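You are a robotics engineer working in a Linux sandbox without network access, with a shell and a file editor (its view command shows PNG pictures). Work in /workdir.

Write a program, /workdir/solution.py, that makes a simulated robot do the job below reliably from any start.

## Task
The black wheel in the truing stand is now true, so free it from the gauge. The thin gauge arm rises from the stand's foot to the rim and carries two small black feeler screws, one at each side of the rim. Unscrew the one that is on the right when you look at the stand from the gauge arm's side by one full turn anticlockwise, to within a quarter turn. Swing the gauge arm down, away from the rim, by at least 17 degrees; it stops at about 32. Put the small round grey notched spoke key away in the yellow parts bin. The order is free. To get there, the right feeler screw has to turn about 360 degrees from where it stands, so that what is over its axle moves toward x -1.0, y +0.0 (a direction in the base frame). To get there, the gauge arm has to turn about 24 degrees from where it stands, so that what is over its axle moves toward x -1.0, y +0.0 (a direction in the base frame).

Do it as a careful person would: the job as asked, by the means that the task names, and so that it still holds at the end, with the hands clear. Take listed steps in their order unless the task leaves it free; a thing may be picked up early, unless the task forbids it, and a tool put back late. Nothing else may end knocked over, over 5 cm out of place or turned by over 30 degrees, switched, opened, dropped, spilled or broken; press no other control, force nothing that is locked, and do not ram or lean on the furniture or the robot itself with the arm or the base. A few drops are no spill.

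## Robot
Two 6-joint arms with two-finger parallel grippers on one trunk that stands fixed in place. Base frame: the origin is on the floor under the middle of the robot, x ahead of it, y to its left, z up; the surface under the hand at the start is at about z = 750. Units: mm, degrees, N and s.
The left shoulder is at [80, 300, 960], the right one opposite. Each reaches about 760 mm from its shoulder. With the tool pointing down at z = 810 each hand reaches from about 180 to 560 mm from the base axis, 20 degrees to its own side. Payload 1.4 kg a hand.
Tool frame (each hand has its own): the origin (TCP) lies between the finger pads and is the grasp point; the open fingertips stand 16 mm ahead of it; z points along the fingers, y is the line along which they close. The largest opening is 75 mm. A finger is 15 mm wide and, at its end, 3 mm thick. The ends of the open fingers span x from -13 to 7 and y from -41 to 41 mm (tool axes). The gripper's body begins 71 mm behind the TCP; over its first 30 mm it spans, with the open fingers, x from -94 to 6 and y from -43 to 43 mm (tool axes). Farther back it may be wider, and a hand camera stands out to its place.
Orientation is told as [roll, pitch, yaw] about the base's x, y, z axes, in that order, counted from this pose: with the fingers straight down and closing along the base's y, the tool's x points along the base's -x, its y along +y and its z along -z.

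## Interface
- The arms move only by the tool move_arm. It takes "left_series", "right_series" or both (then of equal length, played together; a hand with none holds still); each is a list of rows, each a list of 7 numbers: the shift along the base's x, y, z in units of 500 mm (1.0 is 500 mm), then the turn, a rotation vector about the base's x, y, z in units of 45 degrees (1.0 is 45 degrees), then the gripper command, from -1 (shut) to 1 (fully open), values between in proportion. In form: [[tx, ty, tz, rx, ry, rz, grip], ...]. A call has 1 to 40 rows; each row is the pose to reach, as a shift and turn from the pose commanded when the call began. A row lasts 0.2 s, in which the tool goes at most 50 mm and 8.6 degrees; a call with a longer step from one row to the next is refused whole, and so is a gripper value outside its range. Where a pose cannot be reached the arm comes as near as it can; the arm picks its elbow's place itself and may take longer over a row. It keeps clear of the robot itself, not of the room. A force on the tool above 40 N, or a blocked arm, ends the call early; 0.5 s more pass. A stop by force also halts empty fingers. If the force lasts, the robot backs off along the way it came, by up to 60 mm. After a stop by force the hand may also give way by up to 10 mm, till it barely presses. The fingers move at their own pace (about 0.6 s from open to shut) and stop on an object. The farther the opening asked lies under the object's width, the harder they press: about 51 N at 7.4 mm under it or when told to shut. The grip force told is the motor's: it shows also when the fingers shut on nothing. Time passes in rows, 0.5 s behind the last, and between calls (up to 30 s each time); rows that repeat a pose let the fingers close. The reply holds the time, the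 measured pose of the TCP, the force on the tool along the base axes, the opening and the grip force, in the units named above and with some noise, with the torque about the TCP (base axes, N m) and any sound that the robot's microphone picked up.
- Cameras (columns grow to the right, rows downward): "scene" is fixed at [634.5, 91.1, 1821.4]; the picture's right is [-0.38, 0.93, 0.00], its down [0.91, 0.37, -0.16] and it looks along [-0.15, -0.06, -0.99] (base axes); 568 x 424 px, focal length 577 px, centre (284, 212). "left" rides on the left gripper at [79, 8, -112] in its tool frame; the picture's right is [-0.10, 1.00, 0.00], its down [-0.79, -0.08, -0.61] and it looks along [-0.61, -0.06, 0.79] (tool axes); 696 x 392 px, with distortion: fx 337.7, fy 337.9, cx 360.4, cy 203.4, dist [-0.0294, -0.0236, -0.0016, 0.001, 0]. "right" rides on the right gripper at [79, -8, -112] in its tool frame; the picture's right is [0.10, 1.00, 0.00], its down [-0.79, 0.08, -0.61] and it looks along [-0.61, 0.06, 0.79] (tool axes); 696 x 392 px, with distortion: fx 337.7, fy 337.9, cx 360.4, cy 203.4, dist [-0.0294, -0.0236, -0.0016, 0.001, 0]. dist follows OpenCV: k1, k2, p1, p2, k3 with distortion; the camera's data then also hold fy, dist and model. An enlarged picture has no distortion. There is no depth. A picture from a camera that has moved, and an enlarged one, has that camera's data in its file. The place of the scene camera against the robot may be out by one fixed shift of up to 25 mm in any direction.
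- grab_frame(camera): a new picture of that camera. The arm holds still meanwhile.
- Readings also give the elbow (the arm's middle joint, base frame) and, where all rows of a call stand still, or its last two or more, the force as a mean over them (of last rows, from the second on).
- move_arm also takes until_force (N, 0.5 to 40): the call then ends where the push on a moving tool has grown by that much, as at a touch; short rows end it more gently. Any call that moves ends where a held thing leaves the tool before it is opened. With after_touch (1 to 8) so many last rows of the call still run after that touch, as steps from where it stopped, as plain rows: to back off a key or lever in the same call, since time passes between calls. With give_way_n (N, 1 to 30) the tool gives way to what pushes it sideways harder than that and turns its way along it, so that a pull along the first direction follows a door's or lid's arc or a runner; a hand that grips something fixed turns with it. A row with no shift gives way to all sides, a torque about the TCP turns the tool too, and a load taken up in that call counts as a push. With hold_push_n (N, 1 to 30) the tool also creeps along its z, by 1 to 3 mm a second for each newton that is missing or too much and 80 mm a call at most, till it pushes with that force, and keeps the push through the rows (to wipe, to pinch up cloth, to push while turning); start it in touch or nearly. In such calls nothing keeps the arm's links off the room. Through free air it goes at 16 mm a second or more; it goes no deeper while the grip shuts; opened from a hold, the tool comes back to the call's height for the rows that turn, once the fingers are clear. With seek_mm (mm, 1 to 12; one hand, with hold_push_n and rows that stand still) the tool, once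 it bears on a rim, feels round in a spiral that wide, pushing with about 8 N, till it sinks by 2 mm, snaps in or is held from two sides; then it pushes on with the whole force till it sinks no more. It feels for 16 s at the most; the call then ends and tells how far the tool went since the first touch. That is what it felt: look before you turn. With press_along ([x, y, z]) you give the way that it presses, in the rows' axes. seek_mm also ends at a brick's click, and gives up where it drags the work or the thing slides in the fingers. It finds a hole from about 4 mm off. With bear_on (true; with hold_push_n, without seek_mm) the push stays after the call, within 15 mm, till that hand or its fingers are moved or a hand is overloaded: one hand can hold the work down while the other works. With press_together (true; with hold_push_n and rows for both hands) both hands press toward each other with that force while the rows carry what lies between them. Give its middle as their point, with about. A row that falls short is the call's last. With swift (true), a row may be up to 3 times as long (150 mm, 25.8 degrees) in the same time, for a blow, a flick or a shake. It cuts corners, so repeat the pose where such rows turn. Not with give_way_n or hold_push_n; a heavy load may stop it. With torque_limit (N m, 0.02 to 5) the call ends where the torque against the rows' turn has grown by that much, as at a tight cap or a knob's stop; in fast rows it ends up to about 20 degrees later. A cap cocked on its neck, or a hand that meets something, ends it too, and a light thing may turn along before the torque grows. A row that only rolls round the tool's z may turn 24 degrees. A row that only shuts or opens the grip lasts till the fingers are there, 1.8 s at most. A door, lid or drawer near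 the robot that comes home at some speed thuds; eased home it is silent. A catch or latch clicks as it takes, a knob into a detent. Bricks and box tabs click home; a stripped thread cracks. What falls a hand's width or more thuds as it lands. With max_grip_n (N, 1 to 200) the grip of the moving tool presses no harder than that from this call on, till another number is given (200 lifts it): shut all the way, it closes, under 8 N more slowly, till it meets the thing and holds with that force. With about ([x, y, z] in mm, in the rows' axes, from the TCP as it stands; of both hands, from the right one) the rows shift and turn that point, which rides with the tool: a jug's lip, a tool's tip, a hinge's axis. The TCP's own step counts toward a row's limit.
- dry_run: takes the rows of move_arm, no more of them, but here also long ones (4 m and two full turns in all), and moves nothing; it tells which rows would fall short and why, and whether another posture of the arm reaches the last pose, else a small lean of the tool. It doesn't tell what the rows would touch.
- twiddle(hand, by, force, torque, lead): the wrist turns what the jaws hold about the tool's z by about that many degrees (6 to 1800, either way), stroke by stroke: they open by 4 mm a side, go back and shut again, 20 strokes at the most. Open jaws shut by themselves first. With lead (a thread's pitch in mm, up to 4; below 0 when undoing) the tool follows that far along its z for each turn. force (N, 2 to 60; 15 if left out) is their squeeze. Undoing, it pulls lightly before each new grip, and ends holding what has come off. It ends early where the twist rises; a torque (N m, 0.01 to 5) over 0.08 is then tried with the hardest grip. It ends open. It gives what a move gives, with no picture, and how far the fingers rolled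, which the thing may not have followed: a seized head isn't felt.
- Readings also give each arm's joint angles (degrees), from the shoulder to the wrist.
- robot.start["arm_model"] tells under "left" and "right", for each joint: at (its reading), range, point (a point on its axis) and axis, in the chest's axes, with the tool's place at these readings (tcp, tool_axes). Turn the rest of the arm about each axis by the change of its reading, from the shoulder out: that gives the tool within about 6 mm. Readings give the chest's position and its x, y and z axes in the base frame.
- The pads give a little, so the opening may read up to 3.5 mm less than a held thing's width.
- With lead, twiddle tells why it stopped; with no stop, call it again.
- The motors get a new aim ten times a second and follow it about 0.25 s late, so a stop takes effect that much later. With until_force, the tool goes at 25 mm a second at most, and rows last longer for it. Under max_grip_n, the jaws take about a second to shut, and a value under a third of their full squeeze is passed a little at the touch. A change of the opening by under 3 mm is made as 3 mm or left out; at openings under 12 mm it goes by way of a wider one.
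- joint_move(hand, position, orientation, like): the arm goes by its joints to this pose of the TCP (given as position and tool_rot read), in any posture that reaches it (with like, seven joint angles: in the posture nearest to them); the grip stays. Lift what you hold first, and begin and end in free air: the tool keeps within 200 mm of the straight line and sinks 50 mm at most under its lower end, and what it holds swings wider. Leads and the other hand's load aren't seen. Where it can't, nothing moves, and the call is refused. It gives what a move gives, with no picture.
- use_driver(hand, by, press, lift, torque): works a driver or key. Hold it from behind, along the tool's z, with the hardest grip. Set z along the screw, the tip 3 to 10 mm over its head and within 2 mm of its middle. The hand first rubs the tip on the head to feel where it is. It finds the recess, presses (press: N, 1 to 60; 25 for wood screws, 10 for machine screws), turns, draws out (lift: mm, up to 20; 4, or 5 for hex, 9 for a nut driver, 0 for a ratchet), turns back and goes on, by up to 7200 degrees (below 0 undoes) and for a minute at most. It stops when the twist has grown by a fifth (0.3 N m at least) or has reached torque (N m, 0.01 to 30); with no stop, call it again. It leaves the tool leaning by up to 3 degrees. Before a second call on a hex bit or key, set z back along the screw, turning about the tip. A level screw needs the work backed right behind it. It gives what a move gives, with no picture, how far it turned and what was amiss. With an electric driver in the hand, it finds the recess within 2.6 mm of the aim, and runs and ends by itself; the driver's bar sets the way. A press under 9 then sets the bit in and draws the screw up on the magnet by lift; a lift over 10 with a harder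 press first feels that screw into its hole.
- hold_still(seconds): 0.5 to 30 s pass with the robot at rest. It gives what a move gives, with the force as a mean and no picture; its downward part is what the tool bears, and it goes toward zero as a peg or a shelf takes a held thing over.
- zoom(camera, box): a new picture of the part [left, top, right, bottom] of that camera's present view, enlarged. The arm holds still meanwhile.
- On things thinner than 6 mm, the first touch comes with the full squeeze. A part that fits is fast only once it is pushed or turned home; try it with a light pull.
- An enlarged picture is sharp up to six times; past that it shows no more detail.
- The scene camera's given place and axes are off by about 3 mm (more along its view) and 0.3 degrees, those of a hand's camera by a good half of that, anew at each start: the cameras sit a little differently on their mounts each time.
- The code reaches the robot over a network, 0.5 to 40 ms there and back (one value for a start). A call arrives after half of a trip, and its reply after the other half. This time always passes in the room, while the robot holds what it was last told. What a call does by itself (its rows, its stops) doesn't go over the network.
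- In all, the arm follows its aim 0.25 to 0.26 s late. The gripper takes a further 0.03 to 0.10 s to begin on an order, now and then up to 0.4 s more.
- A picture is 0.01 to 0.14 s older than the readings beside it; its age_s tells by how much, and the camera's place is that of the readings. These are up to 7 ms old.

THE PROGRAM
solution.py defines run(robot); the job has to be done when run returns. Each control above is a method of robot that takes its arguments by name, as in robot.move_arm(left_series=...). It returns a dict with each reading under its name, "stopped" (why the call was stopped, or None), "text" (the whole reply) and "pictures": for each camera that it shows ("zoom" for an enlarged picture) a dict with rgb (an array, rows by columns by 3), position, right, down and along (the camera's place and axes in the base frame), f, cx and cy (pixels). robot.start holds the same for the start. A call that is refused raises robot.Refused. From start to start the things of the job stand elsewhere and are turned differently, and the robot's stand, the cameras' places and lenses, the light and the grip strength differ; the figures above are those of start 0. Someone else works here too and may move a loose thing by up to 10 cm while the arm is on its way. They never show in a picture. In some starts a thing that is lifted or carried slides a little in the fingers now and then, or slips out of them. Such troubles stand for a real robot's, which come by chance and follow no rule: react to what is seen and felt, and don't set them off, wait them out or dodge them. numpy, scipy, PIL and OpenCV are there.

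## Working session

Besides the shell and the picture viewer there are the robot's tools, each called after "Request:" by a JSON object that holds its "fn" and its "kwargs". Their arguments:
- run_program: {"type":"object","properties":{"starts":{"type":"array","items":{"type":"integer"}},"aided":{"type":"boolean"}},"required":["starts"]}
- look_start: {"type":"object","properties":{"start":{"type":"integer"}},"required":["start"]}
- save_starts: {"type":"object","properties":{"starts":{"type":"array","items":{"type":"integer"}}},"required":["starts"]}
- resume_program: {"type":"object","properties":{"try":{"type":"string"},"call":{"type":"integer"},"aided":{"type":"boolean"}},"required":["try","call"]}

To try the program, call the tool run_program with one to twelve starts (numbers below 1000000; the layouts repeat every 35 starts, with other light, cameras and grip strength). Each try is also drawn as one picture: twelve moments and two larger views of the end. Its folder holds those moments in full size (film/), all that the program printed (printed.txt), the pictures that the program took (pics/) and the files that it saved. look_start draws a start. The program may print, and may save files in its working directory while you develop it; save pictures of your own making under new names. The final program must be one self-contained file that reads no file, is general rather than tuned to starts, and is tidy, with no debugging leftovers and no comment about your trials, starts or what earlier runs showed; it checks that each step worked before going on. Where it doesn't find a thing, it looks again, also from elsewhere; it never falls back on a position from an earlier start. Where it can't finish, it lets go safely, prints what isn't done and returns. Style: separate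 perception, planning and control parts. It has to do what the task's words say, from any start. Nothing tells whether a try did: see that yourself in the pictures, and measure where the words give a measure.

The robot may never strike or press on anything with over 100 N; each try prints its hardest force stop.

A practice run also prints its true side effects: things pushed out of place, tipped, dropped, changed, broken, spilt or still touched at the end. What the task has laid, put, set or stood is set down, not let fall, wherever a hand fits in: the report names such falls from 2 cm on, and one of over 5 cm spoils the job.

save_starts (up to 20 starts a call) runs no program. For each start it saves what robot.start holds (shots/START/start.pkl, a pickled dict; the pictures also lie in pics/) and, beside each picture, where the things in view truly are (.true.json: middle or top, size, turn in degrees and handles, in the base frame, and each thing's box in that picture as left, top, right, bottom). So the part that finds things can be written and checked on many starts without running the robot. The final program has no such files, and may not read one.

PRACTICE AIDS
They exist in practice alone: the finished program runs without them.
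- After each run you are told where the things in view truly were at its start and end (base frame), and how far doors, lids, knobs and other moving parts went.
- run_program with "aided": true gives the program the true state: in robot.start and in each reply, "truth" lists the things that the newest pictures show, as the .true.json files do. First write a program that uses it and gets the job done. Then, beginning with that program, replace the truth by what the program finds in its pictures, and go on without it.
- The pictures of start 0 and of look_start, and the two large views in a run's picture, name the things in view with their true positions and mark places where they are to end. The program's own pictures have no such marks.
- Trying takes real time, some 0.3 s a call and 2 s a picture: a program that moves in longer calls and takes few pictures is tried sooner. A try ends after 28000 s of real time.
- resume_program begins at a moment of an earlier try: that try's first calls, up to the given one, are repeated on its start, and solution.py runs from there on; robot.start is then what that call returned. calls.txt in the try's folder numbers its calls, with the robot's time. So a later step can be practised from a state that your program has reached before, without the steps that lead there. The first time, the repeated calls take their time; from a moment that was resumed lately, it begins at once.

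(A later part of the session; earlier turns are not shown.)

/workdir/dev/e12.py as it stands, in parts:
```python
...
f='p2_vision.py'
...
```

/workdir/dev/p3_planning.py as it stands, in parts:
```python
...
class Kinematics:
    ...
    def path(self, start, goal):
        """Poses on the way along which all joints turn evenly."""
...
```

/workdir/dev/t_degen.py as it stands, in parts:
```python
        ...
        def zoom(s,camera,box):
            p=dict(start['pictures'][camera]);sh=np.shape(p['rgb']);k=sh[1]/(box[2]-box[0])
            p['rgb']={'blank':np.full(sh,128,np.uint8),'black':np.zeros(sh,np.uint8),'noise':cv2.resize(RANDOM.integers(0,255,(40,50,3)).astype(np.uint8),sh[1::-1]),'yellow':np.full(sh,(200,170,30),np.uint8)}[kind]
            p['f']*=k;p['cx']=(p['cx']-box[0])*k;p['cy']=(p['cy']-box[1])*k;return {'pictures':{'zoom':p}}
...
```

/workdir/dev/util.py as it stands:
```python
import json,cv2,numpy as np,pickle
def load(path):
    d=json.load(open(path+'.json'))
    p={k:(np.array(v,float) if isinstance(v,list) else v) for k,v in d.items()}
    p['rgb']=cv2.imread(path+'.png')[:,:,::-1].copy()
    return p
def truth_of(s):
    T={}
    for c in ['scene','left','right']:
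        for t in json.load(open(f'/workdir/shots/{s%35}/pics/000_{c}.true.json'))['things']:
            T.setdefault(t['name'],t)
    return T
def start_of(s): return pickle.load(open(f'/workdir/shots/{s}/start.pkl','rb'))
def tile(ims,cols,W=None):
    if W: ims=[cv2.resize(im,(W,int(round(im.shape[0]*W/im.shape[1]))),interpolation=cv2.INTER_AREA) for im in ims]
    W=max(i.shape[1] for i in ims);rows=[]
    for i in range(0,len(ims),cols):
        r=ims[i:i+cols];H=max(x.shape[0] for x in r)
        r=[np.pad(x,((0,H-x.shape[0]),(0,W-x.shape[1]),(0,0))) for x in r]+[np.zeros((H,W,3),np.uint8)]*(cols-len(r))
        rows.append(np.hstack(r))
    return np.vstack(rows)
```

Request:
{"fn": "run_program", "kwargs": {"starts": [234,235,236,237,238,239,240,241,244,225,216,223]}}

```text
start 234: the program ran to its end; ended at 254 s after 224 calls; force stops 0; side effects: none; picture: runs/028_start234/film.png
truly, at the start (base frame, mm): right feeler screw middle [664.0, -107.0, 1020.0], turned to -0.0 degrees (shut 2160.0, open -1440.0); gauge arm middle [737.0, -47.0, 916.0], turned to 0.5 degrees (shut 0.0, open 32.0); round spoke key middle [555.0, 47.0, 753.0], turned 109.0 degrees; yellow parts bin middle [592.0, 248.0, 812.0], turned -125.0 degrees; axle washer middle [585.0, 238.0, 755.0], turned -125.0 degrees; axle washer middle [628.0, 238.0, 755.0], turned -125.0 degrees; axle washer middle [616.0, 195.0, 755.0], turned -125.0 degrees; axle washer middle [665.0, 239.0, 755.0], turned -125.0 degrees; spoke nipple middle [702.0, -56.0, 981.0], turned to -15.0 degrees (shut 720.0, open -900.0); thick cardboard core middle [799.0, -310.0, 787.0], turned -90.0 degrees; left feeler screw middle [663.0, -13.0, 1025.0], turned to 0.0 degrees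 (shut 2160.0, open -1440.0); spoke nipple middle [732.0, -58.0, 950.0], turned to -190.0 degrees (shut 720.0, open -900.0); narrow clear bag middle [744.0, 76.0, 772.0]
truly, at the end (base frame, mm): right feeler screw middle [602.0, -104.0, 932.0], turned to -356.4 degrees (shut 2160.0, open -1440.0); gauge arm middle [712.0, -45.0, 868.0], turned to 24.7 degrees (shut 0.0, open 32.0); round spoke key middle [541.0, 289.0, 757.0], turned -160.0 degrees; yellow parts bin middle [592.0, 248.0, 812.0], turned -125.0 degrees
truly, parts that move: right feeler screw turns from 2160 (shut) to -1440 (open) degrees: -0 at the start, -356.8 to 3.1 on the way, -356.4 at the end; gauge arm turns from 0 (shut) to 32 (open) degrees: 0.5 at the start, 0.5 to 24.7 on the way, 24.7 at the end; spoke nipple turns from 720 (shut) to -900 (open) degrees: -15 at the start, -15 to -15 on the way, -15 at the end; left feeler screw turns from 2160 (shut) to -1440 (open) degrees: 0 at the start, 0 to 0 on the way, 0 at the end; spoke nipple turns from 720 (shut) to -900 (open) degrees: -190 at the start, -190 to -190 on the way, -190 at the end; spoke nipple turns from 720 (shut) to -900 (open) degrees: 0 at the start, 0 to 0 on the way, 0 at the end; spoke nipple turns from 720 (shut) to -900 (open) degrees: 0 at the start, 0 to 0 on the way, 0 at the end; spoke nipple turns from 720 (shut) to -900 (open) degrees: 0 at the start, 0 to 0 on the way, 0 at the end

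start 235: the program ran to its end; ended at 213 s after 155 calls; force stops 0; side effects: none; picture: runs/028_start235/film.png
truly, at the start (base frame, mm): right feeler screw middle [664.0, -57.0, 1020.0], turned to -0.0 degrees (shut 2160.0, open -1440.0); gauge arm middle [737.0, 3.0, 916.0], turned to 0.5 degrees (shut 0.0, open 32.0); round spoke key middle [485.0, 131.0, 753.0], turned 78.0 degrees; yellow parts bin middle [603.0, 286.0, 812.0], turned -109.0 degrees; axle washer middle [599.0, 275.0, 755.0], turned -109.0 degrees; axle washer middle [640.0, 286.0, 755.0], turned -109.0 degrees; axle washer middle [641.0, 242.0, 755.0], turned -109.0 degrees; axle washer middle [676.0, 299.0, 755.0], turned -109.0 degrees; left feeler screw middle [663.0, 37.0, 1025.0], turned to 0.0 degrees (shut 2160.0, open -1440.0); narrow clear bag middle [744.0, 126.0, 772.0]; thick cardboard core middle [799.0, -260.0, 787.0], turned -90.0 degrees; spoke nipple middle [680.0, -11.0, 1019.0], turned to -40.0 degrees (shut 720.0, open -900.0); spoke nipple middle [702.0, -6.0, 981.0], turned to -15.0 degrees (shut 720.0, open -900.0)
truly, at the end (base frame, mm): right feeler screw middle [609.0, -51.0, 942.0], turned to -363.7 degrees (shut 2160.0, open -1440.0); gauge arm middle [717.0, 7.0, 873.0], turned to 22.3 degrees (shut 0.0, open 32.0); round spoke key middle [559.0, 304.0, 757.0], turned 83.0 degrees; yellow parts bin middle [603.0, 286.0, 812.0], turned -109.0 degrees
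truly, parts that move: right feeler screw turns from 2160 (shut) to -1440 (open) degrees: -0 at the start, -363.7 to 1.5 on the way, -363.7 at the end; gauge arm turns from 0 (shut) to 32 (open) degrees: 0.5 at the start, 0.5 to 22.7 on the way, 22.3 at the end; left feeler screw turns from 2160 (shut) to -1440 (open) degrees: 0 at the start, 0 to 0 on the way, 0 at the end; spoke nipple turns from 720 (shut) to -900 (open) degrees: -40 at the start, -40 to -40 on the way, -40 at the end; spoke nipple turns from 720 (shut) to -900 (open) degrees: -15 at the start, -15 to -15 on the way, -15 at the end; spoke nipple turns from 720 (shut) to -900 (open) degrees: 0 at the start, 0 to 0 on the way, 0 at the end; spoke nipple turns from 720 (shut) to -900 (open) degrees: 0 at the start, 0 to 0 on the way, 0 at the end; spoke nipple turns from 720 (shut) to -900 (open) degrees: 0 at the start, 0 to 0 on the way, 0 at the end

start 236: the program ran to its end; ended at 206 s after 150 calls; force stops 0; side effects: none; picture: runs/028_start236/film.png
truly, at the start (base frame, mm): right feeler screw middle [664.0, -7.0, 1020.0], turned to -0.0 degrees (shut 2160.0, open -1440.0); gauge arm middle [737.0, 53.0, 916.0], turned to 0.5 degrees (shut 0.0, open 32.0); round spoke key middle [465.0, 217.0, 753.0], turned -69.0 degrees; yellow parts bin middle [617.0, 288.0, 812.0], turned 170.0 degrees; axle washer middle [579.0, 244.0, 755.0], turned 170.0 degrees; axle washer middle [605.0, 290.0, 755.0], turned 170.0 degrees; axle washer middle [623.0, 251.0, 755.0], turned 170.0 degrees; axle washer middle [641.0, 218.0, 755.0], turned 170.0 degrees; left feeler screw middle [663.0, 87.0, 1025.0], turned to 0.0 degrees (shut 2160.0, open -1440.0); narrow clear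 bag middle [744.0, 176.0, 772.0]; thick cardboard core middle [799.0, -210.0, 787.0], turned -90.0 degrees
truly, at the end (base frame, mm): right feeler screw middle [605.0, -2.0, 939.0], turned to -358.5 degrees (shut 2160.0, open -1440.0); gauge arm middle [714.0, 56.0, 871.0], turned to 23.0 degrees (shut 0.0, open 32.0); round spoke key middle [656.0, 324.0, 757.0], turned -48.0 degrees; yellow parts bin middle [617.0, 288.0, 812.0], turned 170.0 degrees
truly, parts that move: right feeler screw turns from 2160 (shut) to -1440 (open) degrees: -0 at the start, -358.5 to 0.5 on the way, -358.5 at the end; gauge arm turns from 0 (shut) to 32 (open) degrees: 0.5 at the start, 0.5 to 23 on the way, 23 at the end; left feeler screw turns from 2160 (shut) to -1440 (open) degrees: 0 at the start, 0 to 0 on the way, 0 at the end; spoke nipple turns from 720 (shut) to -900 (open) degrees: 0 at the start, 0 to 0 on the way, 0 at the end; spoke nipple turns from 720 (shut) to -900 (open) degrees: 0 at the start, 0 to 0 on the way, 0 at the end; spoke nipple turns from 720 (shut) to -900 (open) degrees: 0 at the start, 0 to 0 on the way, 0 at the end; spoke nipple turns from 720 (shut) to -900 (open) degrees: 0 at the start, 0 to 0 on the way, 0 at the end; spoke nipple turns from 720 (shut) to -900 (open) degrees: 0 at the start, 0 to 0 on the way, 0 at the end

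start 237: the program ran to its end; ended at 201 s after 162 calls; force stops 0; side effects: none; picture: runs/028_start237/film.png
truly, at the start (base frame, mm): right feeler screw middle [664.0, -7.0, 1020.0], turned to -0.0 degrees (shut 2160.0, open -1440.0); gauge arm middle [737.0, 53.0, 916.0], turned to 0.5 degrees (shut 0.0, open 32.0); round spoke key middle [524.0, 213.0, 753.0], turned 18.0 degrees; yellow parts bin middle [577.0, 377.0, 812.0], turned 64.0 degrees; axle washer middle [503.0, 373.0, 755.0], turned 64.0 degrees; axle washer middle [540.0, 381.0, 755.0], turned 64.0 degrees; axle washer middle [545.0, 426.0, 755.0], turned 64.0 degrees; axle washer middle [582.0, 388.0, 755.0], turned 64.0 degrees; left feeler screw middle [663.0, 87.0, 1025.0], turned to 0.0 degrees (shut 2160.0, open -1440.0); narrow clear bag middle [744.0, 176.0, 772.0]; spoke nipple middle [702.0, 44.0, 981.0], turned to -15.0 degrees (shut 720.0, open -900.0); thick cardboard core middle [799.0, -210.0, 787.0], turned -90.0 degrees
truly, at the end (base frame, mm): right feeler screw middle [604.0, -4.0, 937.0], turned to -365.0 degrees (shut 2160.0, open -1440.0); gauge arm middle [713.0, 55.0, 870.0], turned to 23.5 degrees (shut 0.0, open 32.0); round spoke key middle [658.0, 343.0, 757.0], turned 13.0 degrees; yellow parts bin middle [577.0, 377.0, 812.0], turned 65.0 degrees
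truly, parts that move: right feeler screw turns from 2160 (shut) to -1440 (open) degrees: -0 at the start, -365 to -0 on the way, -365 at the end; gauge arm turns from 0 (shut) to 32 (open) degrees: 0.5 at the start, 0.5 to 23.5 on the way, 23.5 at the end; left feeler screw turns from 2160 (shut) to -1440 (open) degrees: 0 at the start, 0 to 0 on the way, 0 at the end; spoke nipple turns from 720 (shut) to -900 (open) degrees: -15 at the start, -15 to -15 on the way, -15 at the end; spoke nipple turns from 720 (shut) to -900 (open) degrees: 0 at the start, 0 to 0 on the way, 0 at the end; spoke nipple turns from 720 (shut) to -900 (open) degrees: -15 at the start, -15 to -15 on the way, -15 at the end; spoke nipple turns from 720 (shut) to -900 (open) degrees: 0 at the start, 0 to 0 on the way, 0 at the end; spoke nipple turns from 720 (shut) to -900 (open) degrees: 0 at the start, 0 to 0 on the way, 0 at the end

start 238: the program ran to its end; ended at 202 s after 151 calls; force stops 0; side effects: none; picture: runs/028_start238/film.png
truly, at the start (base frame, mm): right feeler screw middle [664.0, -57.0, 1020.0], turned to -0.0 degrees (shut 2160.0, open -1440.0); gauge arm middle [737.0, 3.0, 916.0], turned to 0.5 degrees (shut 0.0, open 32.0); round spoke key middle [496.0, 129.0, 753.0], turned -78.0 degrees; yellow parts bin middle [601.0, 314.0, 812.0], turned 24.0 degrees; axle washer middle [543.0, 359.0, 755.0], turned 24.0 degrees; axle washer middle [576.0, 341.0, 755.0], turned 24.0 degrees; axle washer middle [612.0, 319.0, 755.0], turned 24.0 degrees; axle washer middle [608.0, 372.0, 755.0], turned 24.0 degrees; left feeler screw middle [663.0, 37.0, 1025.0], turned to 0.0 degrees (shut 2160.0, open -1440.0); narrow clear bag middle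 [744.0, 126.0, 772.0]; thick cardboard core middle [799.0, -260.0, 787.0], turned -90.0 degrees; spoke nipple middle [702.0, -6.0, 981.0], turned to -15.0 degrees (shut 720.0, open -900.0)
truly, at the end (base frame, mm): right feeler screw middle [604.0, -55.0, 939.0], turned to -363.5 degrees (shut 2160.0, open -1440.0); gauge arm middle [712.0, 4.0, 871.0], turned to 23.1 degrees (shut 0.0, open 32.0); round spoke key middle [633.0, 285.0, 757.0], turned 61.0 degrees; yellow parts bin middle [601.0, 314.0, 812.0], turned 24.0 degrees
truly, parts that move: right feeler screw turns from 2160 (shut) to -1440 (open) degrees: -0 at the start, -363.6 to 0.2 on the way, -363.5 at the end; gauge arm turns from 0 (shut) to 32 (open) degrees: 0.5 at the start, 0.5 to 23.3 on the way, 23.1 at the end; left feeler screw turns from 2160 (shut) to -1440 (open) degrees: 0 at the start, 0 to 0 on the way, 0 at the end; spoke nipple turns from 720 (shut) to -900 (open) degrees: -15 at the start, -15 to -15 on the way, -15 at the end; spoke nipple turns from 720 (shut) to -900 (open) degrees: 0 at the start, 0 to 0 on the way, 0 at the end; spoke nipple turns from 720 (shut) to -900 (open) degrees: 0 at the start, 0 to 0 on the way, 0 at the end; spoke nipple turns from 720 (shut) to -900 (open) degrees: -15 at the start, -15 to -15 on the way, -15 at the end; left handwheel turns from 540 (shut) to -5400 (open) degrees: 0 at the start, 0 to 0 on the way, 0 at the end

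start 239: the program ran to its end; ended at 211 s after 154 calls; force stops 0; side effects: none; picture: runs/028_start239/film.png
truly, at the start (base frame, mm): right feeler screw middle [614.0, -57.0, 1020.0], turned to -0.0 degrees (shut 2160.0, open -1440.0); gauge arm middle [687.0, 3.0, 916.0], turned to 0.5 degrees (shut 0.0, open 32.0); round spoke key middle [447.0, 96.0, 753.0], turned -18.0 degrees; yellow parts bin middle [499.0, 285.0, 812.0], turned 25.0 degrees; thick cardboard core middle [749.0, -260.0, 787.0], turned -90.0 degrees; spoke nipple middle [652.0, -6.0, 981.0], turned to -15.0 degrees (shut 720.0, open -900.0); left feeler screw middle [613.0, 37.0, 1025.0], turned to 0.0 degrees (shut 2160.0, open -1440.0); narrow clear bag middle [694.0, 126.0, 772.0]
truly, at the end (base frame, mm): right feeler screw middle [550.0, -55.0, 930.0], turned to -353.9 degrees (shut 2160.0, open -1440.0); gauge arm middle [661.0, 4.0, 866.0], turned to 25.3 degrees (shut 0.0, open 32.0); round spoke key middle [512.0, 242.0, 757.0], turned 168.0 degrees; yellow parts bin middle [499.0, 285.0, 812.0], turned 25.0 degrees
truly, parts that move: right feeler screw turns from 2160 (shut) to -1440 (open) degrees: -0 at the start, -353.9 to 4.2 on the way, -353.9 at the end; gauge arm turns from 0 (shut) to 32 (open) degrees: 0.5 at the start, 0.5 to 25.3 on the way, 25.3 at the end; spoke nipple turns from 720 (shut) to -900 (open) degrees: -15 at the start, -15 to -15 on the way, -15 at the end; left feeler screw turns from 2160 (shut) to -1440 (open) degrees: 0 at the start, 0 to 0 on the way, 0 at the end; spoke nipple turns from 720 (shut) to -900 (open) degrees: 0 at the start, 0 to 0 on the way, 0 at the end; spoke nipple turns from 720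 (shut) to -900 (open) degrees: 0 at the start, 0 to 0 on the way, 0 at the end; spoke nipple turns from 720 (shut) to -900 (open) degrees: -15 at the start, -15 to -15 on the way, -15 at the end; spoke nipple turns from 720 (shut) to -900 (open) degrees: 0 at the start, 0 to 0 on the way, 0 at the end

start 240: the program ran to its end; ended at 220 s after 187 calls; force stops 0; side effects: none; picture: runs/028_start240/film.png
truly, at the start (base frame, mm): right feeler screw middle [614.0, -57.0, 1020.0], turned to -0.0 degrees (shut 2160.0, open -1440.0); gauge arm middle [687.0, 3.0, 916.0], turned to 0.5 degrees (shut 0.0, open 32.0); round spoke key middle [419.0, 221.0, 753.0], turned -71.0 degrees; yellow parts bin middle [557.0, 333.0, 812.0], turned 179.0 degrees; axle washer middle [526.0, 283.0, 755.0], turned 179.0 degrees; axle washer middle [545.0, 333.0, 755.0], turned 179.0 degrees; axle washer middle [568.0, 298.0, 755.0], turned 179.0 degrees; axle washer middle [591.0, 267.0, 755.0], turned 179.0 degrees; narrow clear bag middle [694.0, 126.0, 772.0]; thick cardboard core middle [749.0, -260.0, 787.0], turned -90.0 degrees; left feeler screw middle [613.0, 37.0, 1025.0], turned to 0.0 degrees (shut 2160.0, open -1440.0); spoke nipple middle [652.0, -6.0, 981.0], turned to -15.0 degrees (shut 720.0, open -900.0)
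truly, at the end (base frame, mm): right feeler screw middle [555.0, -53.0, 938.0], turned to -355.8 degrees (shut 2160.0, open -1440.0); gauge arm middle [664.0, 6.0, 871.0], turned to 23.3 degrees (shut 0.0, open 32.0); round spoke key middle [579.0, 359.0, 757.0], turned -131.0 degrees; yellow parts bin middle [557.0, 333.0, 812.0], turned 179.0 degrees
truly, parts that move: right feeler screw turns from 2160 (shut) to -1440 (open) degrees: -0 at the start, -355.8 to 1 on the way, -355.8 at the end; gauge arm turns from 0 (shut) to 32 (open) degrees: 0.5 at the start, 0.5 to 23.4 on the way, 23.3 at the end; left feeler screw turns from 2160 (shut) to -1440 (open) degrees: 0 at the start, 0 to 0 on the way, 0 at the end; spoke nipple turns from 720 (shut) to -900 (open) degrees: -15 at the start, -15 to -15 on the way, -15 at the end; spoke nipple turns from 720 (shut) to -900 (open) degrees: 0 at the start, 0 to 0 on the way, 0 at the end; spoke nipple turns from 720 (shut) to -900 (open) degrees: -15 at the start, -15 to -15 on the way, -15 at the end; spoke nipple turns from 720 (shut) to -900 (open) degrees: 0 at the start, 0 to 0 on the way, 0 at the end; spoke nipple turns from 720 (shut) to -900 (open) degrees: 0 at the start, 0 to 0 on the way, 0 at the end

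start 241: the program ran to its end; ended at 209 s after 149 calls; force stops 0; side effects: none; picture: runs/028_start241/film.png
truly, at the start (base frame, mm): right feeler screw middle [664.0, -57.0, 1020.0], turned to -0.0 degrees (shut 2160.0, open -1440.0); gauge arm middle [737.0, 3.0, 916.0], turned to 0.5 degrees (shut 0.0, open 32.0); round spoke key middle [470.0, 139.0, 753.0], turned -172.0 degrees; yellow parts bin middle [548.0, 273.0, 812.0], turned 97.0 degrees; axle washer middle [488.0, 231.0, 755.0], turned 97.0 degrees; axle washer middle [515.0, 257.0, 755.0], turned 97.0 degrees; axle washer middle [547.0, 285.0, 755.0], turned 97.0 degrees; left feeler screw middle [663.0, 37.0, 1025.0], turned to 0.0 degrees (shut 2160.0, open -1440.0); narrow clear bag middle [744.0, 126.0, 772.0]; thick cardboard core middle [799.0, -260.0, 787.0], turned -90.0 degrees; spoke nipple middle [702.0, -6.0, 981.0], turned to -15.0 degrees (shut 720.0, open -900.0)
truly, at the end (base frame, mm): right feeler screw middle [604.0, -54.0, 936.0], turned to -349.9 degrees (shut 2160.0, open -1440.0); gauge arm middle [713.0, 5.0, 870.0], turned to 23.8 degrees (shut 0.0, open 32.0); round spoke key middle [473.0, 266.0, 757.0], turned -53.0 degrees; yellow parts bin middle [548.0, 273.0, 812.0], turned 97.0 degrees
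truly, parts that move: right feeler screw turns from 2160 (shut) to -1440 (open) degrees: -0 at the start, -349.9 to 1.1 on the way, -349.9 at the end; gauge arm turns from 0 (shut) to 32 (open) degrees: 0.5 at the start, 0.5 to 23.8 on the way, 23.8 at the end; left feeler screw turns from 2160 (shut) to -1440 (open) degrees: 0 at the start, 0 to 0 on the way, 0 at the end; spoke nipple turns from 720 (shut) to -900 (open) degrees: -15 at the start, -15 to -15 on the way, -15 at the end; spoke nipple turns from 720 (shut) to -900 (open) degrees: 0 at the start, 0 to 0 on the way, 0 at the end; spoke nipple turns from 720 (shut) to -900 (open) degrees: -15 at the start, -15 to -15 on the way, -15 at the end; spoke nipple turns from 720 (shut) to -900 (open) degrees: 0 at the start, 0 to 0 on the way, 0 at the end; spoke nipple turns from 720 (shut) to -900 (open) degrees: 0 at the start, 0 to 0 on the way, 0 at the end

start 244: the program ran to its end; ended at 184 s after 152 calls; force stops 0; side effects: none; picture: runs/028_start244/film.png
truly, at the start (base frame, mm): right feeler screw middle [614.0, -107.0, 1020.0], turned to -0.0 degrees (shut 2160.0, open -1440.0); gauge arm middle [687.0, -47.0, 916.0], turned to 0.5 degrees (shut 0.0, open 32.0); round spoke key middle [456.0, 100.0, 753.0], turned -52.0 degrees; yellow parts bin middle [530.0, 279.0, 812.0], turned -79.0 degrees; axle washer middle [532.0, 267.0, 755.0], turned -79.0 degrees; axle washer middle [562.0, 297.0, 755.0], turned -79.0 degrees; axle washer middle [587.0, 325.0, 755.0], turned -79.0 degrees; axle washer middle [585.0, 259.0, 755.0], turned -79.0 degrees; spoke nipple middle [652.0, -56.0, 981.0], turned to -15.0 degrees (shut 720.0, open -900.0); thick cardboard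 core middle [749.0, -310.0, 787.0], turned -90.0 degrees; left feeler screw middle [613.0, -13.0, 1025.0], turned to 0.0 degrees (shut 2160.0, open -1440.0); narrow clear bag middle [694.0, 76.0, 772.0]
truly, at the end (base frame, mm): right feeler screw middle [553.0, -103.0, 934.0], turned to -372.8 degrees (shut 2160.0, open -1440.0); gauge arm middle [663.0, -44.0, 869.0], turned to 24.3 degrees (shut 0.0, open 32.0); round spoke key middle [465.0, 269.0, 757.0], turned -17.0 degrees; yellow parts bin middle [530.0, 279.0, 812.0], turned -79.0 degrees
truly, parts that move: right feeler screw turns from 2160 (shut) to -1440 (open) degrees: -0 at the start, -372.8 to 0.2 on the way, -372.8 at the end; gauge arm turns from 0 (shut) to 32 (open) degrees: 0.5 at the start, 0.5 to 24.3 on the way, 24.3 at the end; spoke nipple turns from 720 (shut) to -900 (open) degrees: -15 at the start, -15 to -15 on the way, -15 at the end; left feeler screw turns from 2160 (shut) to -1440 (open) degrees: 0 at the start, 0 to 0 on the way, 0 at the end; spoke nipple turns from 720 (shut) to -900 (open) degrees: -15 at the start, -15 to -15 on the way, -15 at the end; spoke nipple turns from 720 (shut) to -900 (open) degrees: 0 at the start, 0 to 0 on the way, 0 at the end; spoke nipple turns from 720 (shut) to -900 (open) degrees: 0 at the start, 0 to 0 on the way, 0 at the end; spoke nipple turns from 720 (shut) to -900 (open) degrees: 0 at the start, 0 to 0 on the way, 0 at the end

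start 225: the program ran to its end; ended at 218 s after 149 calls; force stops 0; side effects: none; picture: runs/028_start225/film.png
truly, at the start (base frame, mm): right feeler screw middle [714.0, -107.0, 1020.0], turned to -0.0 degrees (shut 2160.0, open -1440.0); gauge arm middle [787.0, -47.0, 916.0], turned to 0.5 degrees (shut 0.0, open 32.0); round spoke key middle [508.0, 99.0, 753.0], turned 56.0 degrees; yellow parts bin middle [646.0, 257.0, 812.0], turned 172.0 degrees; axle washer middle [609.0, 212.0, 755.0], turned 172.0 degrees; axle washer middle [634.0, 259.0, 755.0], turned 172.0 degrees; axle washer middle [653.0, 221.0, 755.0], turned 172.0 degrees; axle washer middle [671.0, 188.0, 755.0], turned 172.0 degrees; left feeler screw middle [713.0, -13.0, 1025.0], turned to 0.0 degrees (shut 2160.0, open -1440.0)
truly, at the end (base frame, mm): right feeler screw middle [656.0, -104.0, 939.0], turned to -364.1 degrees (shut 2160.0, open -1440.0); gauge arm middle [765.0, -44.0, 871.0], turned to 23.2 degrees (shut 0.0, open 32.0); round spoke key middle [695.0, 315.0, 757.0], turned 166.0 degrees; yellow parts bin middle [646.0, 257.0, 812.0], turned 172.0 degrees
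truly, parts that move: right feeler screw turns from 2160 (shut) to -1440 (open) degrees: -0 at the start, -364.1 to 0.1 on the way, -364.1 at the end; gauge arm turns from 0 (shut) to 32 (open) degrees: 0.5 at the start, 0.5 to 23.2 on the way, 23.2 at the end; left feeler screw turns from 2160 (shut) to -1440 (open) degrees: 0 at the start, 0 to 0 on the way, 0 at the end; spoke nipple turns from 720 (shut) to -900 (open) degrees: 0 at the start, 0 to 0 on the way, 0 at the end; spoke nipple turns from 720 (shut) to -900 (open) degrees: 0 at the start, 0 to 0 on the way, 0 at the end; spoke nipple turns from 720 (shut) to -900 (open) degrees: 0 at the start, 0 to 0 on the way, 0 at the end; left handwheel turns from 540 (shut) to -5400 (open) degrees: 0 at the start, 0 to 0 on the way, 0 at the end; left axle cup slides from 3 (shut) to -30 (open) mm: 0 at the start, 0 to 0 on the way, 0 at the end

start 216: the program ran to its end; ended at 247 s after 180 calls; force stops 0; side effects: none; picture: runs/028_start216/film.png
truly, at the start (base frame, mm): right feeler screw middle [664.0, -107.0, 1020.0], turned to -0.0 degrees (shut 2160.0, open -1440.0); gauge arm middle [737.0, -47.0, 916.0], turned to 0.5 degrees (shut 0.0, open 32.0); round spoke key middle [576.0, 98.0, 753.0], turned -106.0 degrees; yellow parts bin middle [599.0, 269.0, 812.0], turned 6.0 degrees; axle washer middle [583.0, 302.0, 755.0], turned 6.0 degrees; axle washer middle [611.0, 270.0, 755.0], turned 6.0 degrees; axle washer middle [623.0, 322.0, 755.0], turned 6.0 degrees; spoke nipple middle [702.0, -56.0, 981.0], turned to -15.0 degrees (shut 720.0, open -900.0); thick cardboard core middle [799.0, -310.0, 787.0], turned -90.0 degrees; left feeler screw middle [663.0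, -13.0, 1025.0], turned to 0.0 degrees (shut 2160.0, open -1440.0); spoke nipple middle [732.0, -58.0, 950.0], turned to -190.0 degrees (shut 720.0, open -900.0); narrow clear bag middle [744.0, 76.0, 772.0]
truly, at the end (base frame, mm): right feeler screw middle [604.0, -103.0, 934.0], turned to -353.9 degrees (shut 2160.0, open -1440.0); gauge arm middle [714.0, -44.0, 868.0], turned to 24.5 degrees (shut 0.0, open 32.0); round spoke key middle [627.0, 215.0, 757.0], turned 15.0 degrees; yellow parts bin middle [599.0, 269.0, 812.0], turned 6.0 degrees
truly, parts that move: right feeler screw turns from 2160 (shut) to -1440 (open) degrees: -0 at the start, -353.9 to 1.9 on the way, -353.9 at the end; gauge arm turns from 0 (shut) to 32 (open) degrees: 0.5 at the start, 0.5 to 24.5 on the way, 24.5 at the end; spoke nipple turns from 720 (shut) to -900 (open) degrees: -15 at the start, -15 to -15 on the way, -15 at the end; left feeler screw turns from 2160 (shut) to -1440 (open) degrees: 0 at the start, 0 to 0 on the way, 0 at the end; spoke nipple turns from 720 (shut) to -900 (open) degrees: -190 at the start, -190 to -190 on the way, -190 at the end; spoke nipple turns from 720 (shut) to -900 (open) degrees: 0 at the start, 0 to 0 on the way, 0 at the end; spoke nipple turns from 720 (shut) to -900 (open) degrees: 0 at the start, 0 to 0 on the way, 0 at the end; spoke nipple turns from 720 (shut) to -900 (open) degrees: -15 at the start, -15 to -15 on the way, -15 at the end

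start 223: the program ran to its end; ended at 203 s after 147 calls; force stops 0; side effects: none; picture: runs/028_start223/film.png
truly, at the start (base frame, mm): right feeler screw middle [664.0, -7.0, 1020.0], turned to -0.0 degrees (shut 2160.0, open -1440.0); gauge arm middle [737.0, 53.0, 916.0], turned to 0.5 degrees (shut 0.0, open 32.0); round spoke key middle [559.0, 202.0, 753.0], turned -99.0 degrees; yellow parts bin middle [614.0, 356.0, 812.0], turned 109.0 degrees; axle washer middle [557.0, 368.0, 755.0], turned 109.0 degrees; axle washer middle [610.0, 367.0, 755.0], turned 109.0 degrees; left feeler screw middle [663.0, 87.0, 1025.0], turned to 0.0 degrees (shut 2160.0, open -1440.0); narrow clear bag middle [744.0, 176.0, 772.0]; spoke nipple middle [702.0, 44.0, 981.0], turned to -15.0 degrees (shut 720.0, open -900.0); thick cardboard core middle [799.0, -210.0, 787.0], turned -90.0 degrees
truly, at the end (base frame, mm): right feeler screw middle [602.0, -3.0, 933.0], turned to -366.8 degrees (shut 2160.0, open -1440.0); gauge arm middle [713.0, 56.0, 868.0], turned to 24.7 degrees (shut 0.0, open 32.0); round spoke key middle [701.0, 385.0, 757.0], turned 45.0 degrees; yellow parts bin middle [614.0, 356.0, 812.0], turned 109.0 degrees
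truly, parts that move: right feeler screw turns from 2160 (shut) to -1440 (open) degrees: -0 at the start, -366.8 to -0 on the way, -366.8 at the end; gauge arm turns from 0 (shut) to 32 (open) degrees: 0.5 at the start, 0.5 to 24.7 on the way, 24.7 at the end; left feeler screw turns from 2160 (shut) to -1440 (open) degrees: 0 at the start, 0 to 0 on the way, 0 at the end; spoke nipple turns from 720 (shut) to -900 (open) degrees: -15 at the start, -15 to -15 on the way, -15 at the end; spoke nipple turns from 720 (shut) to -900 (open) degrees: 0 at the start, 0 to 0 on the way, 0 at the end; spoke nipple turns from 720 (shut) to -900 (open) degrees: -15 at the start, -15 to -15 on the way, -15 at the end; spoke nipple turns from 720 (shut) to -900 (open) degrees: 0 at the start, 0 to 0 on the way, 0 at the end; spoke nipple turns from 720 (shut) to -900 (open) degrees: 0 at the start, 0 to 0 on the way, 0 at the end
```

```bash
cd /workdir/runs; python - <<'E'
import glob,itertools
for d in sorted(glob.glob('028_start*')):
    c=[l.split() for l in open(d+'/calls.txt')]
    s=''.join((k[0] if k!='zoom' else 'z')+str(len(list(g))) for k,g in itertools.groupby(x[-1] for x in c))
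    jm=[x[0] for x in c if x[-1]=='joint_move']
    print(d[9:],len(c),'joint_moves',jm,s[:118],repr(open(d+'/printed.txt').read()))
E
```

```text
216 180 joint_moves ['4', '6', '32', '92', '179'] z2m1j1m1j1z13m2z2m2z2m1z1m2j1z23m2z2m2z2m1z2m9z1m2z1m1z1m7z2m1j1z1m2z2m1z2m1z2m9z2m1z2m7z2m8z2m9z2m8z2m7z2m8z2m2j1z1 ''
223 147 joint_moves ['4', '6', '51', '146'] z2m1j1m1j1z12m2z2m2z2m1z2m9z1m9z1m1j1z4m2z2m1z2m1z2m10z2m1z2m7z2m7z2m9z2m10z2m9z2m9z2m2j1z1 ''
225 149 joint_moves ['4', '6', '51', '148'] z2m1j1m1j1z8m2z2m2z2m1z2m9z1m13z1m1j1z4m2z2m1z2m1z2m12z2m1z2m9z2m9z2m9z2m7z2m8z2m9z2m2j1z1 ''
234 224 joint_moves ['4', '6', '58', '121', '223'] z2m1j1m1j1z26m2z2m2z2m1z2m14j1z19m2z2m2z2m1z2m13z1m2z1m1z1m10z2m1j1z1m2z2m1z2m1z2m12z2m1z2m10z2m10z2m10z2m10z2m10z2m9z ''
235 155 joint_moves ['4', '6', '61', '154'] z2m1j1m1j1z13m2z2m2z2m1z2m11z1m2z1m1z1m10z2m1j1z1m2z2m1z2m1z2m11z2m1z2m10z2m8z2m8z2m8z2m10z2m7z2m2j1z1 ''
236 150 joint_moves ['4', '6', '55', '149'] z2m1j1m1j1z8m2z2m2z2m1z2m9z1m2z1m1z1m11z2m1j1z1m2z2m1z2m1z2m12z2m1z2m10z2m9z2m9z2m8z2m7z2m8z2m2j1z1 ''
237 162 joint_moves ['4', '6', '60', '161'] z2m1j1m1j1z15m2z2m2z2m1z2m11z1m13z1m1j1z4m2z2m1z2m1z2m11z2m1z2m10z2m10z2m10z2m10z2m9z2m7z2m2j1z1 ''
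238 151 joint_moves ['4', '6', '61', '150'] z2m1j1m1j1z12m2z2m2z2m1z2m12z1m2z1m1z1m10z2m1j1z1m2z2m1z2m1z2m8z2m1z2m9z2m10z2m7z2m10z2m8z2m6z2m2j1z1 ''
239 154 joint_moves ['4', '6', '61', '153'] z2m1j1m1j1z12m2z2m2z2m1z2m11z1m2z1m1z1m11z2m1j1z1m2z2m1z2m1z2m10z2m1z2m10z2m7z2m10z2m8z2m10z2m6z2m2j1z1 ''
240 187 joint_moves ['4', '6', '39', '97', '186'] z2m1j1m1j1z19m2z2m2z2m1z2m2j1z14m2z2m2z2m1z2m12z1m2z1m1z1m11z2m1j1z1m2z2m1z2m1z2m10z2m1z2m7z2m8z2m8z2m10z2m8z2m7z2m2j1 ''
241 149 joint_moves ['4', '6', '56', '148'] z2m1j1m1j1z8m2z2m2z2m1z2m10z1m2z1m1z1m9z4m1j1z4m2z2m1z2m1z2m10z2m1z2m7z2m8z2m10z2m7z2m10z2m6z2m2j1z1 ''
244 152 joint_moves ['4', '6', '61', '151'] z2m1j1m1j1z16m2z2m2z2m1z2m8z1m2z1m1z1m10z2m1j1z1m2z2m1z2m1z2m8z2m1z2m8z2m10z2m8z2m10z2m7z2m8z2m2j1z1 ''
```

View /workdir/runs/028_start234/film.png

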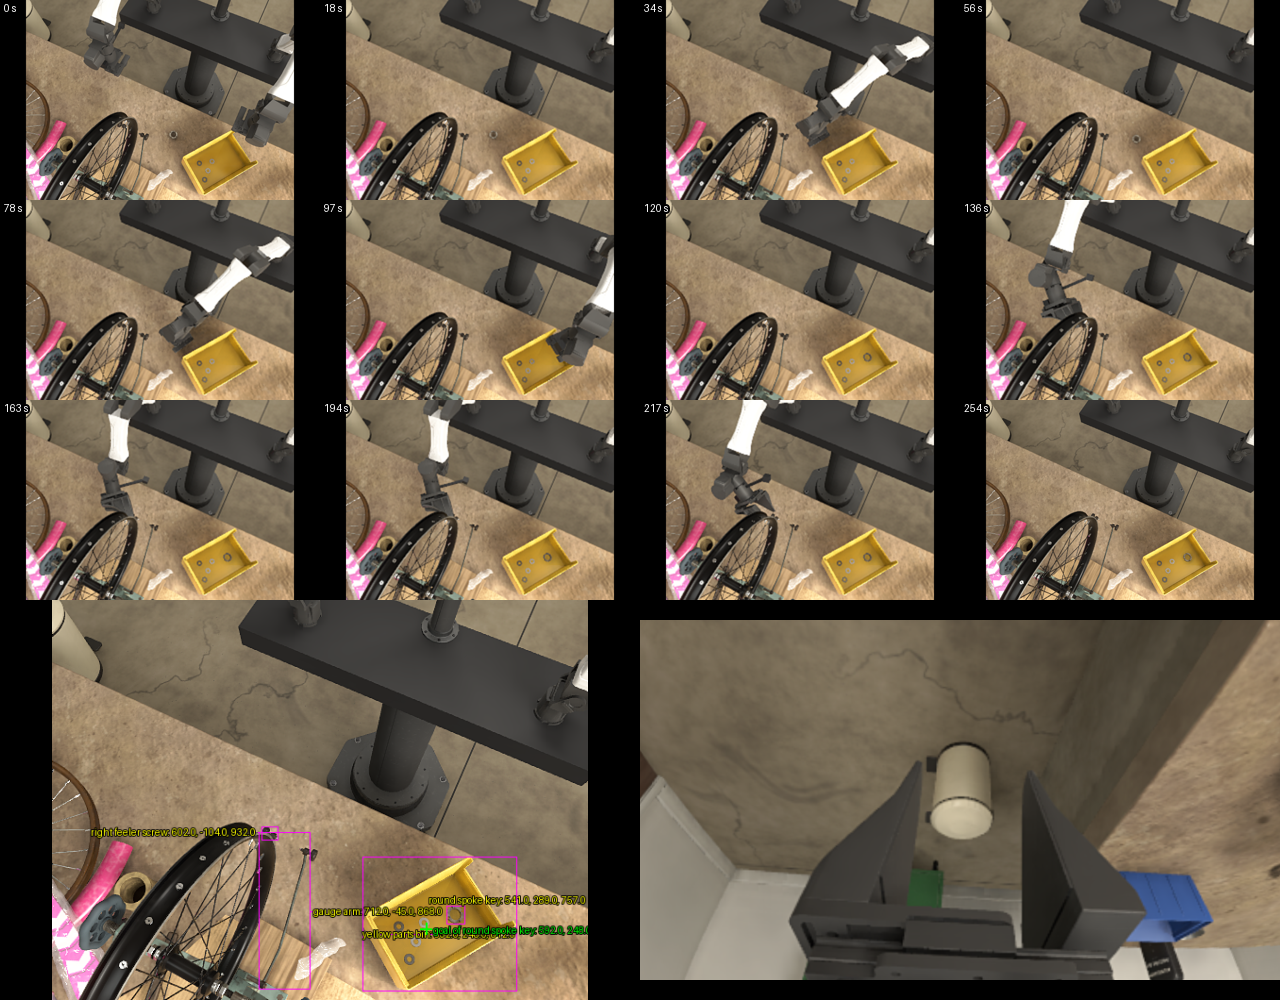

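```bash
cd /workdir; cp solution.py dev/old/final.py; sed -n '50,58p' runs/028_start234/calls.txt | paste -sd'|'; python - <<'E'
import cv2,sys,json,glob
sys.path.insert(0,'/workdir/dev')
from util import *
ims=[]
for s in (216,240):
    fs=glob.glob(f'/workdir/runs/028_start{s}/pics/*zoom.png');fs.sort(key=lambda f:int(f.split('/')[-1].split('_')[0]))
    hs=[f for f in fs if json.load(open(f[:-3]+'json'))['position'][2]<1400]
    ims+=[cv2.imread(f) for f in hs[2:8:2]]
cv2.imwrite('/workdir/dev/t.png',tile(ims,3,380))
E
cat > solution.py <<'E'
def run(robot):
    print([l for l in robot.start['text'].split('\n') if 'stopped' in l or 'heard' in l or 'left_pos' in l or 'left_width' in l])
E
```

```text
50 39.3 s move_arm|51 40.2 s move_arm|52 41.1 s move_arm|53 42.0 s move_arm|54 43.7 s move_arm|55 46.5 s move_arm|56 48.4 s move_arm|57 55.6 s move_arm|58 56.4 s joint_move
```

Request:
{"fn": "resume_program", "kwargs": {"try": "028_start234", "call": 55}}

```text
start 234: the program ran to its end; ended at 47 s after 0 calls; force stops 0; side effects: round spoke key was let fall 4 cm into its place; picture: runs/029_start234/film.png
truly, at the start (base frame, mm): right feeler screw middle [664.0, -107.0, 1020.0], turned to -0.0 degrees (shut 2160.0, open -1440.0); gauge arm middle [737.0, -47.0, 916.0], turned to 0.5 degrees (shut 0.0, open 32.0); round spoke key middle [555.0, 47.0, 753.0], turned 109.0 degrees; yellow parts bin middle [592.0, 248.0, 812.0], turned -125.0 degrees; axle washer middle [585.0, 238.0, 755.0], turned -125.0 degrees; axle washer middle [628.0, 238.0, 755.0], turned -125.0 degrees; axle washer middle [616.0, 195.0, 755.0], turned -125.0 degrees; axle washer middle [665.0, 239.0, 755.0], turned -125.0 degrees; spoke nipple middle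 [702.0, -56.0, 981.0], turned to -15.0 degrees (shut 720.0, open -900.0); thick cardboard core middle [799.0, -310.0, 787.0], turned -90.0 degrees; left feeler screw middle [663.0, -13.0, 1025.0], turned to 0.0 degrees (shut 2160.0, open -1440.0); spoke nipple middle [732.0, -58.0, 950.0], turned to -190.0 degrees (shut 720.0, open -900.0); narrow clear bag middle [744.0, 76.0, 772.0]
truly, at the end (base frame, mm): right feeler screw middle [664.0, -107.0, 1020.0], turned to -0.0 degrees (shut 2160.0, open -1440.0); gauge arm middle [737.0, -47.0, 916.0], turned to 0.5 degrees (shut 0.0, open 32.0); round spoke key middle [566.0, 66.0, 753.0], turned -150.0 degrees; yellow parts bin middle [592.0, 248.0, 812.0], turned -125.0 degrees; axle washer middle [616.0, 195.0, 755.0], turned -125.0 degrees; narrow clear bag middle [744.0, 76.0, 772.0]; left feeler screw middle [663.0, -13.0, 1025.0], turned to 0.0 degrees (shut 2160.0, open -1440.0); axle washer middle [585.0, 238.0, 755.0], turned -125.0 degrees; axle washer middle [628.0, 238.0, 755.0], turned -125.0 degrees; spoke nipple middle [732.0, -58.0, 950.0], turned to -190.0 degrees (shut 720.0, open -900.0); axle washer middle [665.0, 239.0, 755.0], turned -125.0 degrees; truing stand middle [870.0, -37.0, 937.0], turned -90.0 degrees; left axle cup middle [856.0, 16.0, 1102.0], slid to 0.0 (shut 3.0, open -30.0); hub flanges middle [856.0, -63.0, 1098.0], turned to -0.3 degrees (shut 0.0, open 4.0); black bicycle wheel axle middle [856.0, -63.0, 1098.0], turned to 0.9 degrees (shut 0.0, open 360.0); wheel hub middle [856.0, -63.0, 1098.0], turned to 0.4 degrees (shut 0.0, open 4.0)
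truly, parts that move: right feeler screw turns from 2160 (shut) to -1440 (open) degrees: -0 at the start, -0 to -0 on the way, -0 at the end; gauge arm turns from 0 (shut) to 32 (open) degrees: 0.5 at the start, 0.5 to 0.5 on the way, 0.5 at the end; spoke nipple turns from 720 (shut) to -900 (open) degrees: -15 at the start, -15 to -15 on the way, -15 at the end; left feeler screw turns from 2160 (shut) to -1440 (open) degrees: 0 at the start, 0 to 0 on the way, 0 at the end; spoke nipple turns from 720 (shut) to -900 (open) degrees: -190 at the start, -190 to -190 on the way, -190 at the end; spoke nipple turns from 720 (shut) to -900 (open) degrees: -15 at the start, -190 to -15 on the way, -190 at the end; left axle cup slides from 3 (shut) to -30 (open) mm: 0 at the start, 0 to 0 on the way, 0 at the end; hub flanges turns from 0 (shut) to 4 (open) degrees: -0.3 at the start, -0.3 to -0.3 on the way, -0.3 at the end
['left_position: [554.6, 54.9, 863.5]', 'left_width: 0.0', 'stopped in row 10 (left hand): the held thing left the tool; the commanded pose is now the measured one']
```

```bash
cd /workdir; cp dev/old/final.py solution.py; md5sum solution.py runs/028_start234/solution.py
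```

```text
4fdabc30e833014e65ab8e8cbf643f81  solution.py
4fdabc30e833014e65ab8e8cbf643f81  runs/028_start234/solution.py
```

View /workdir/dev/t.png

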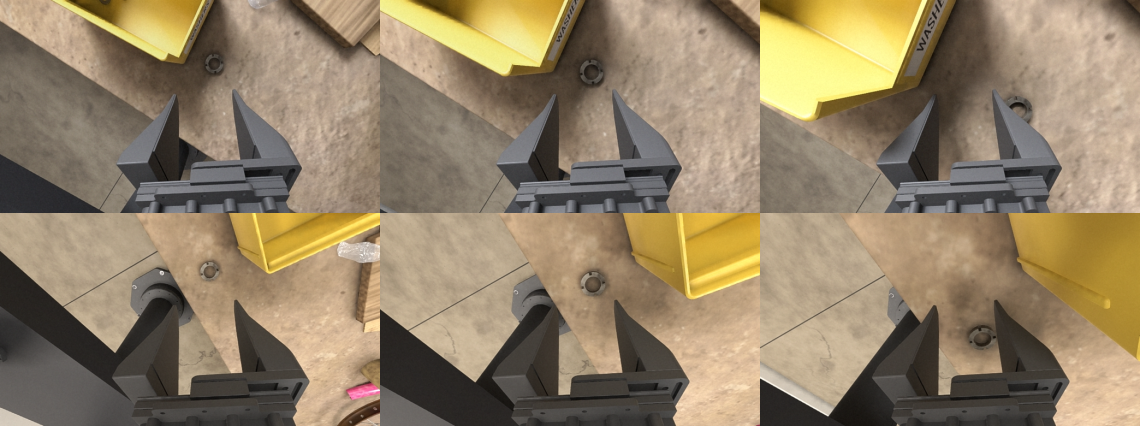

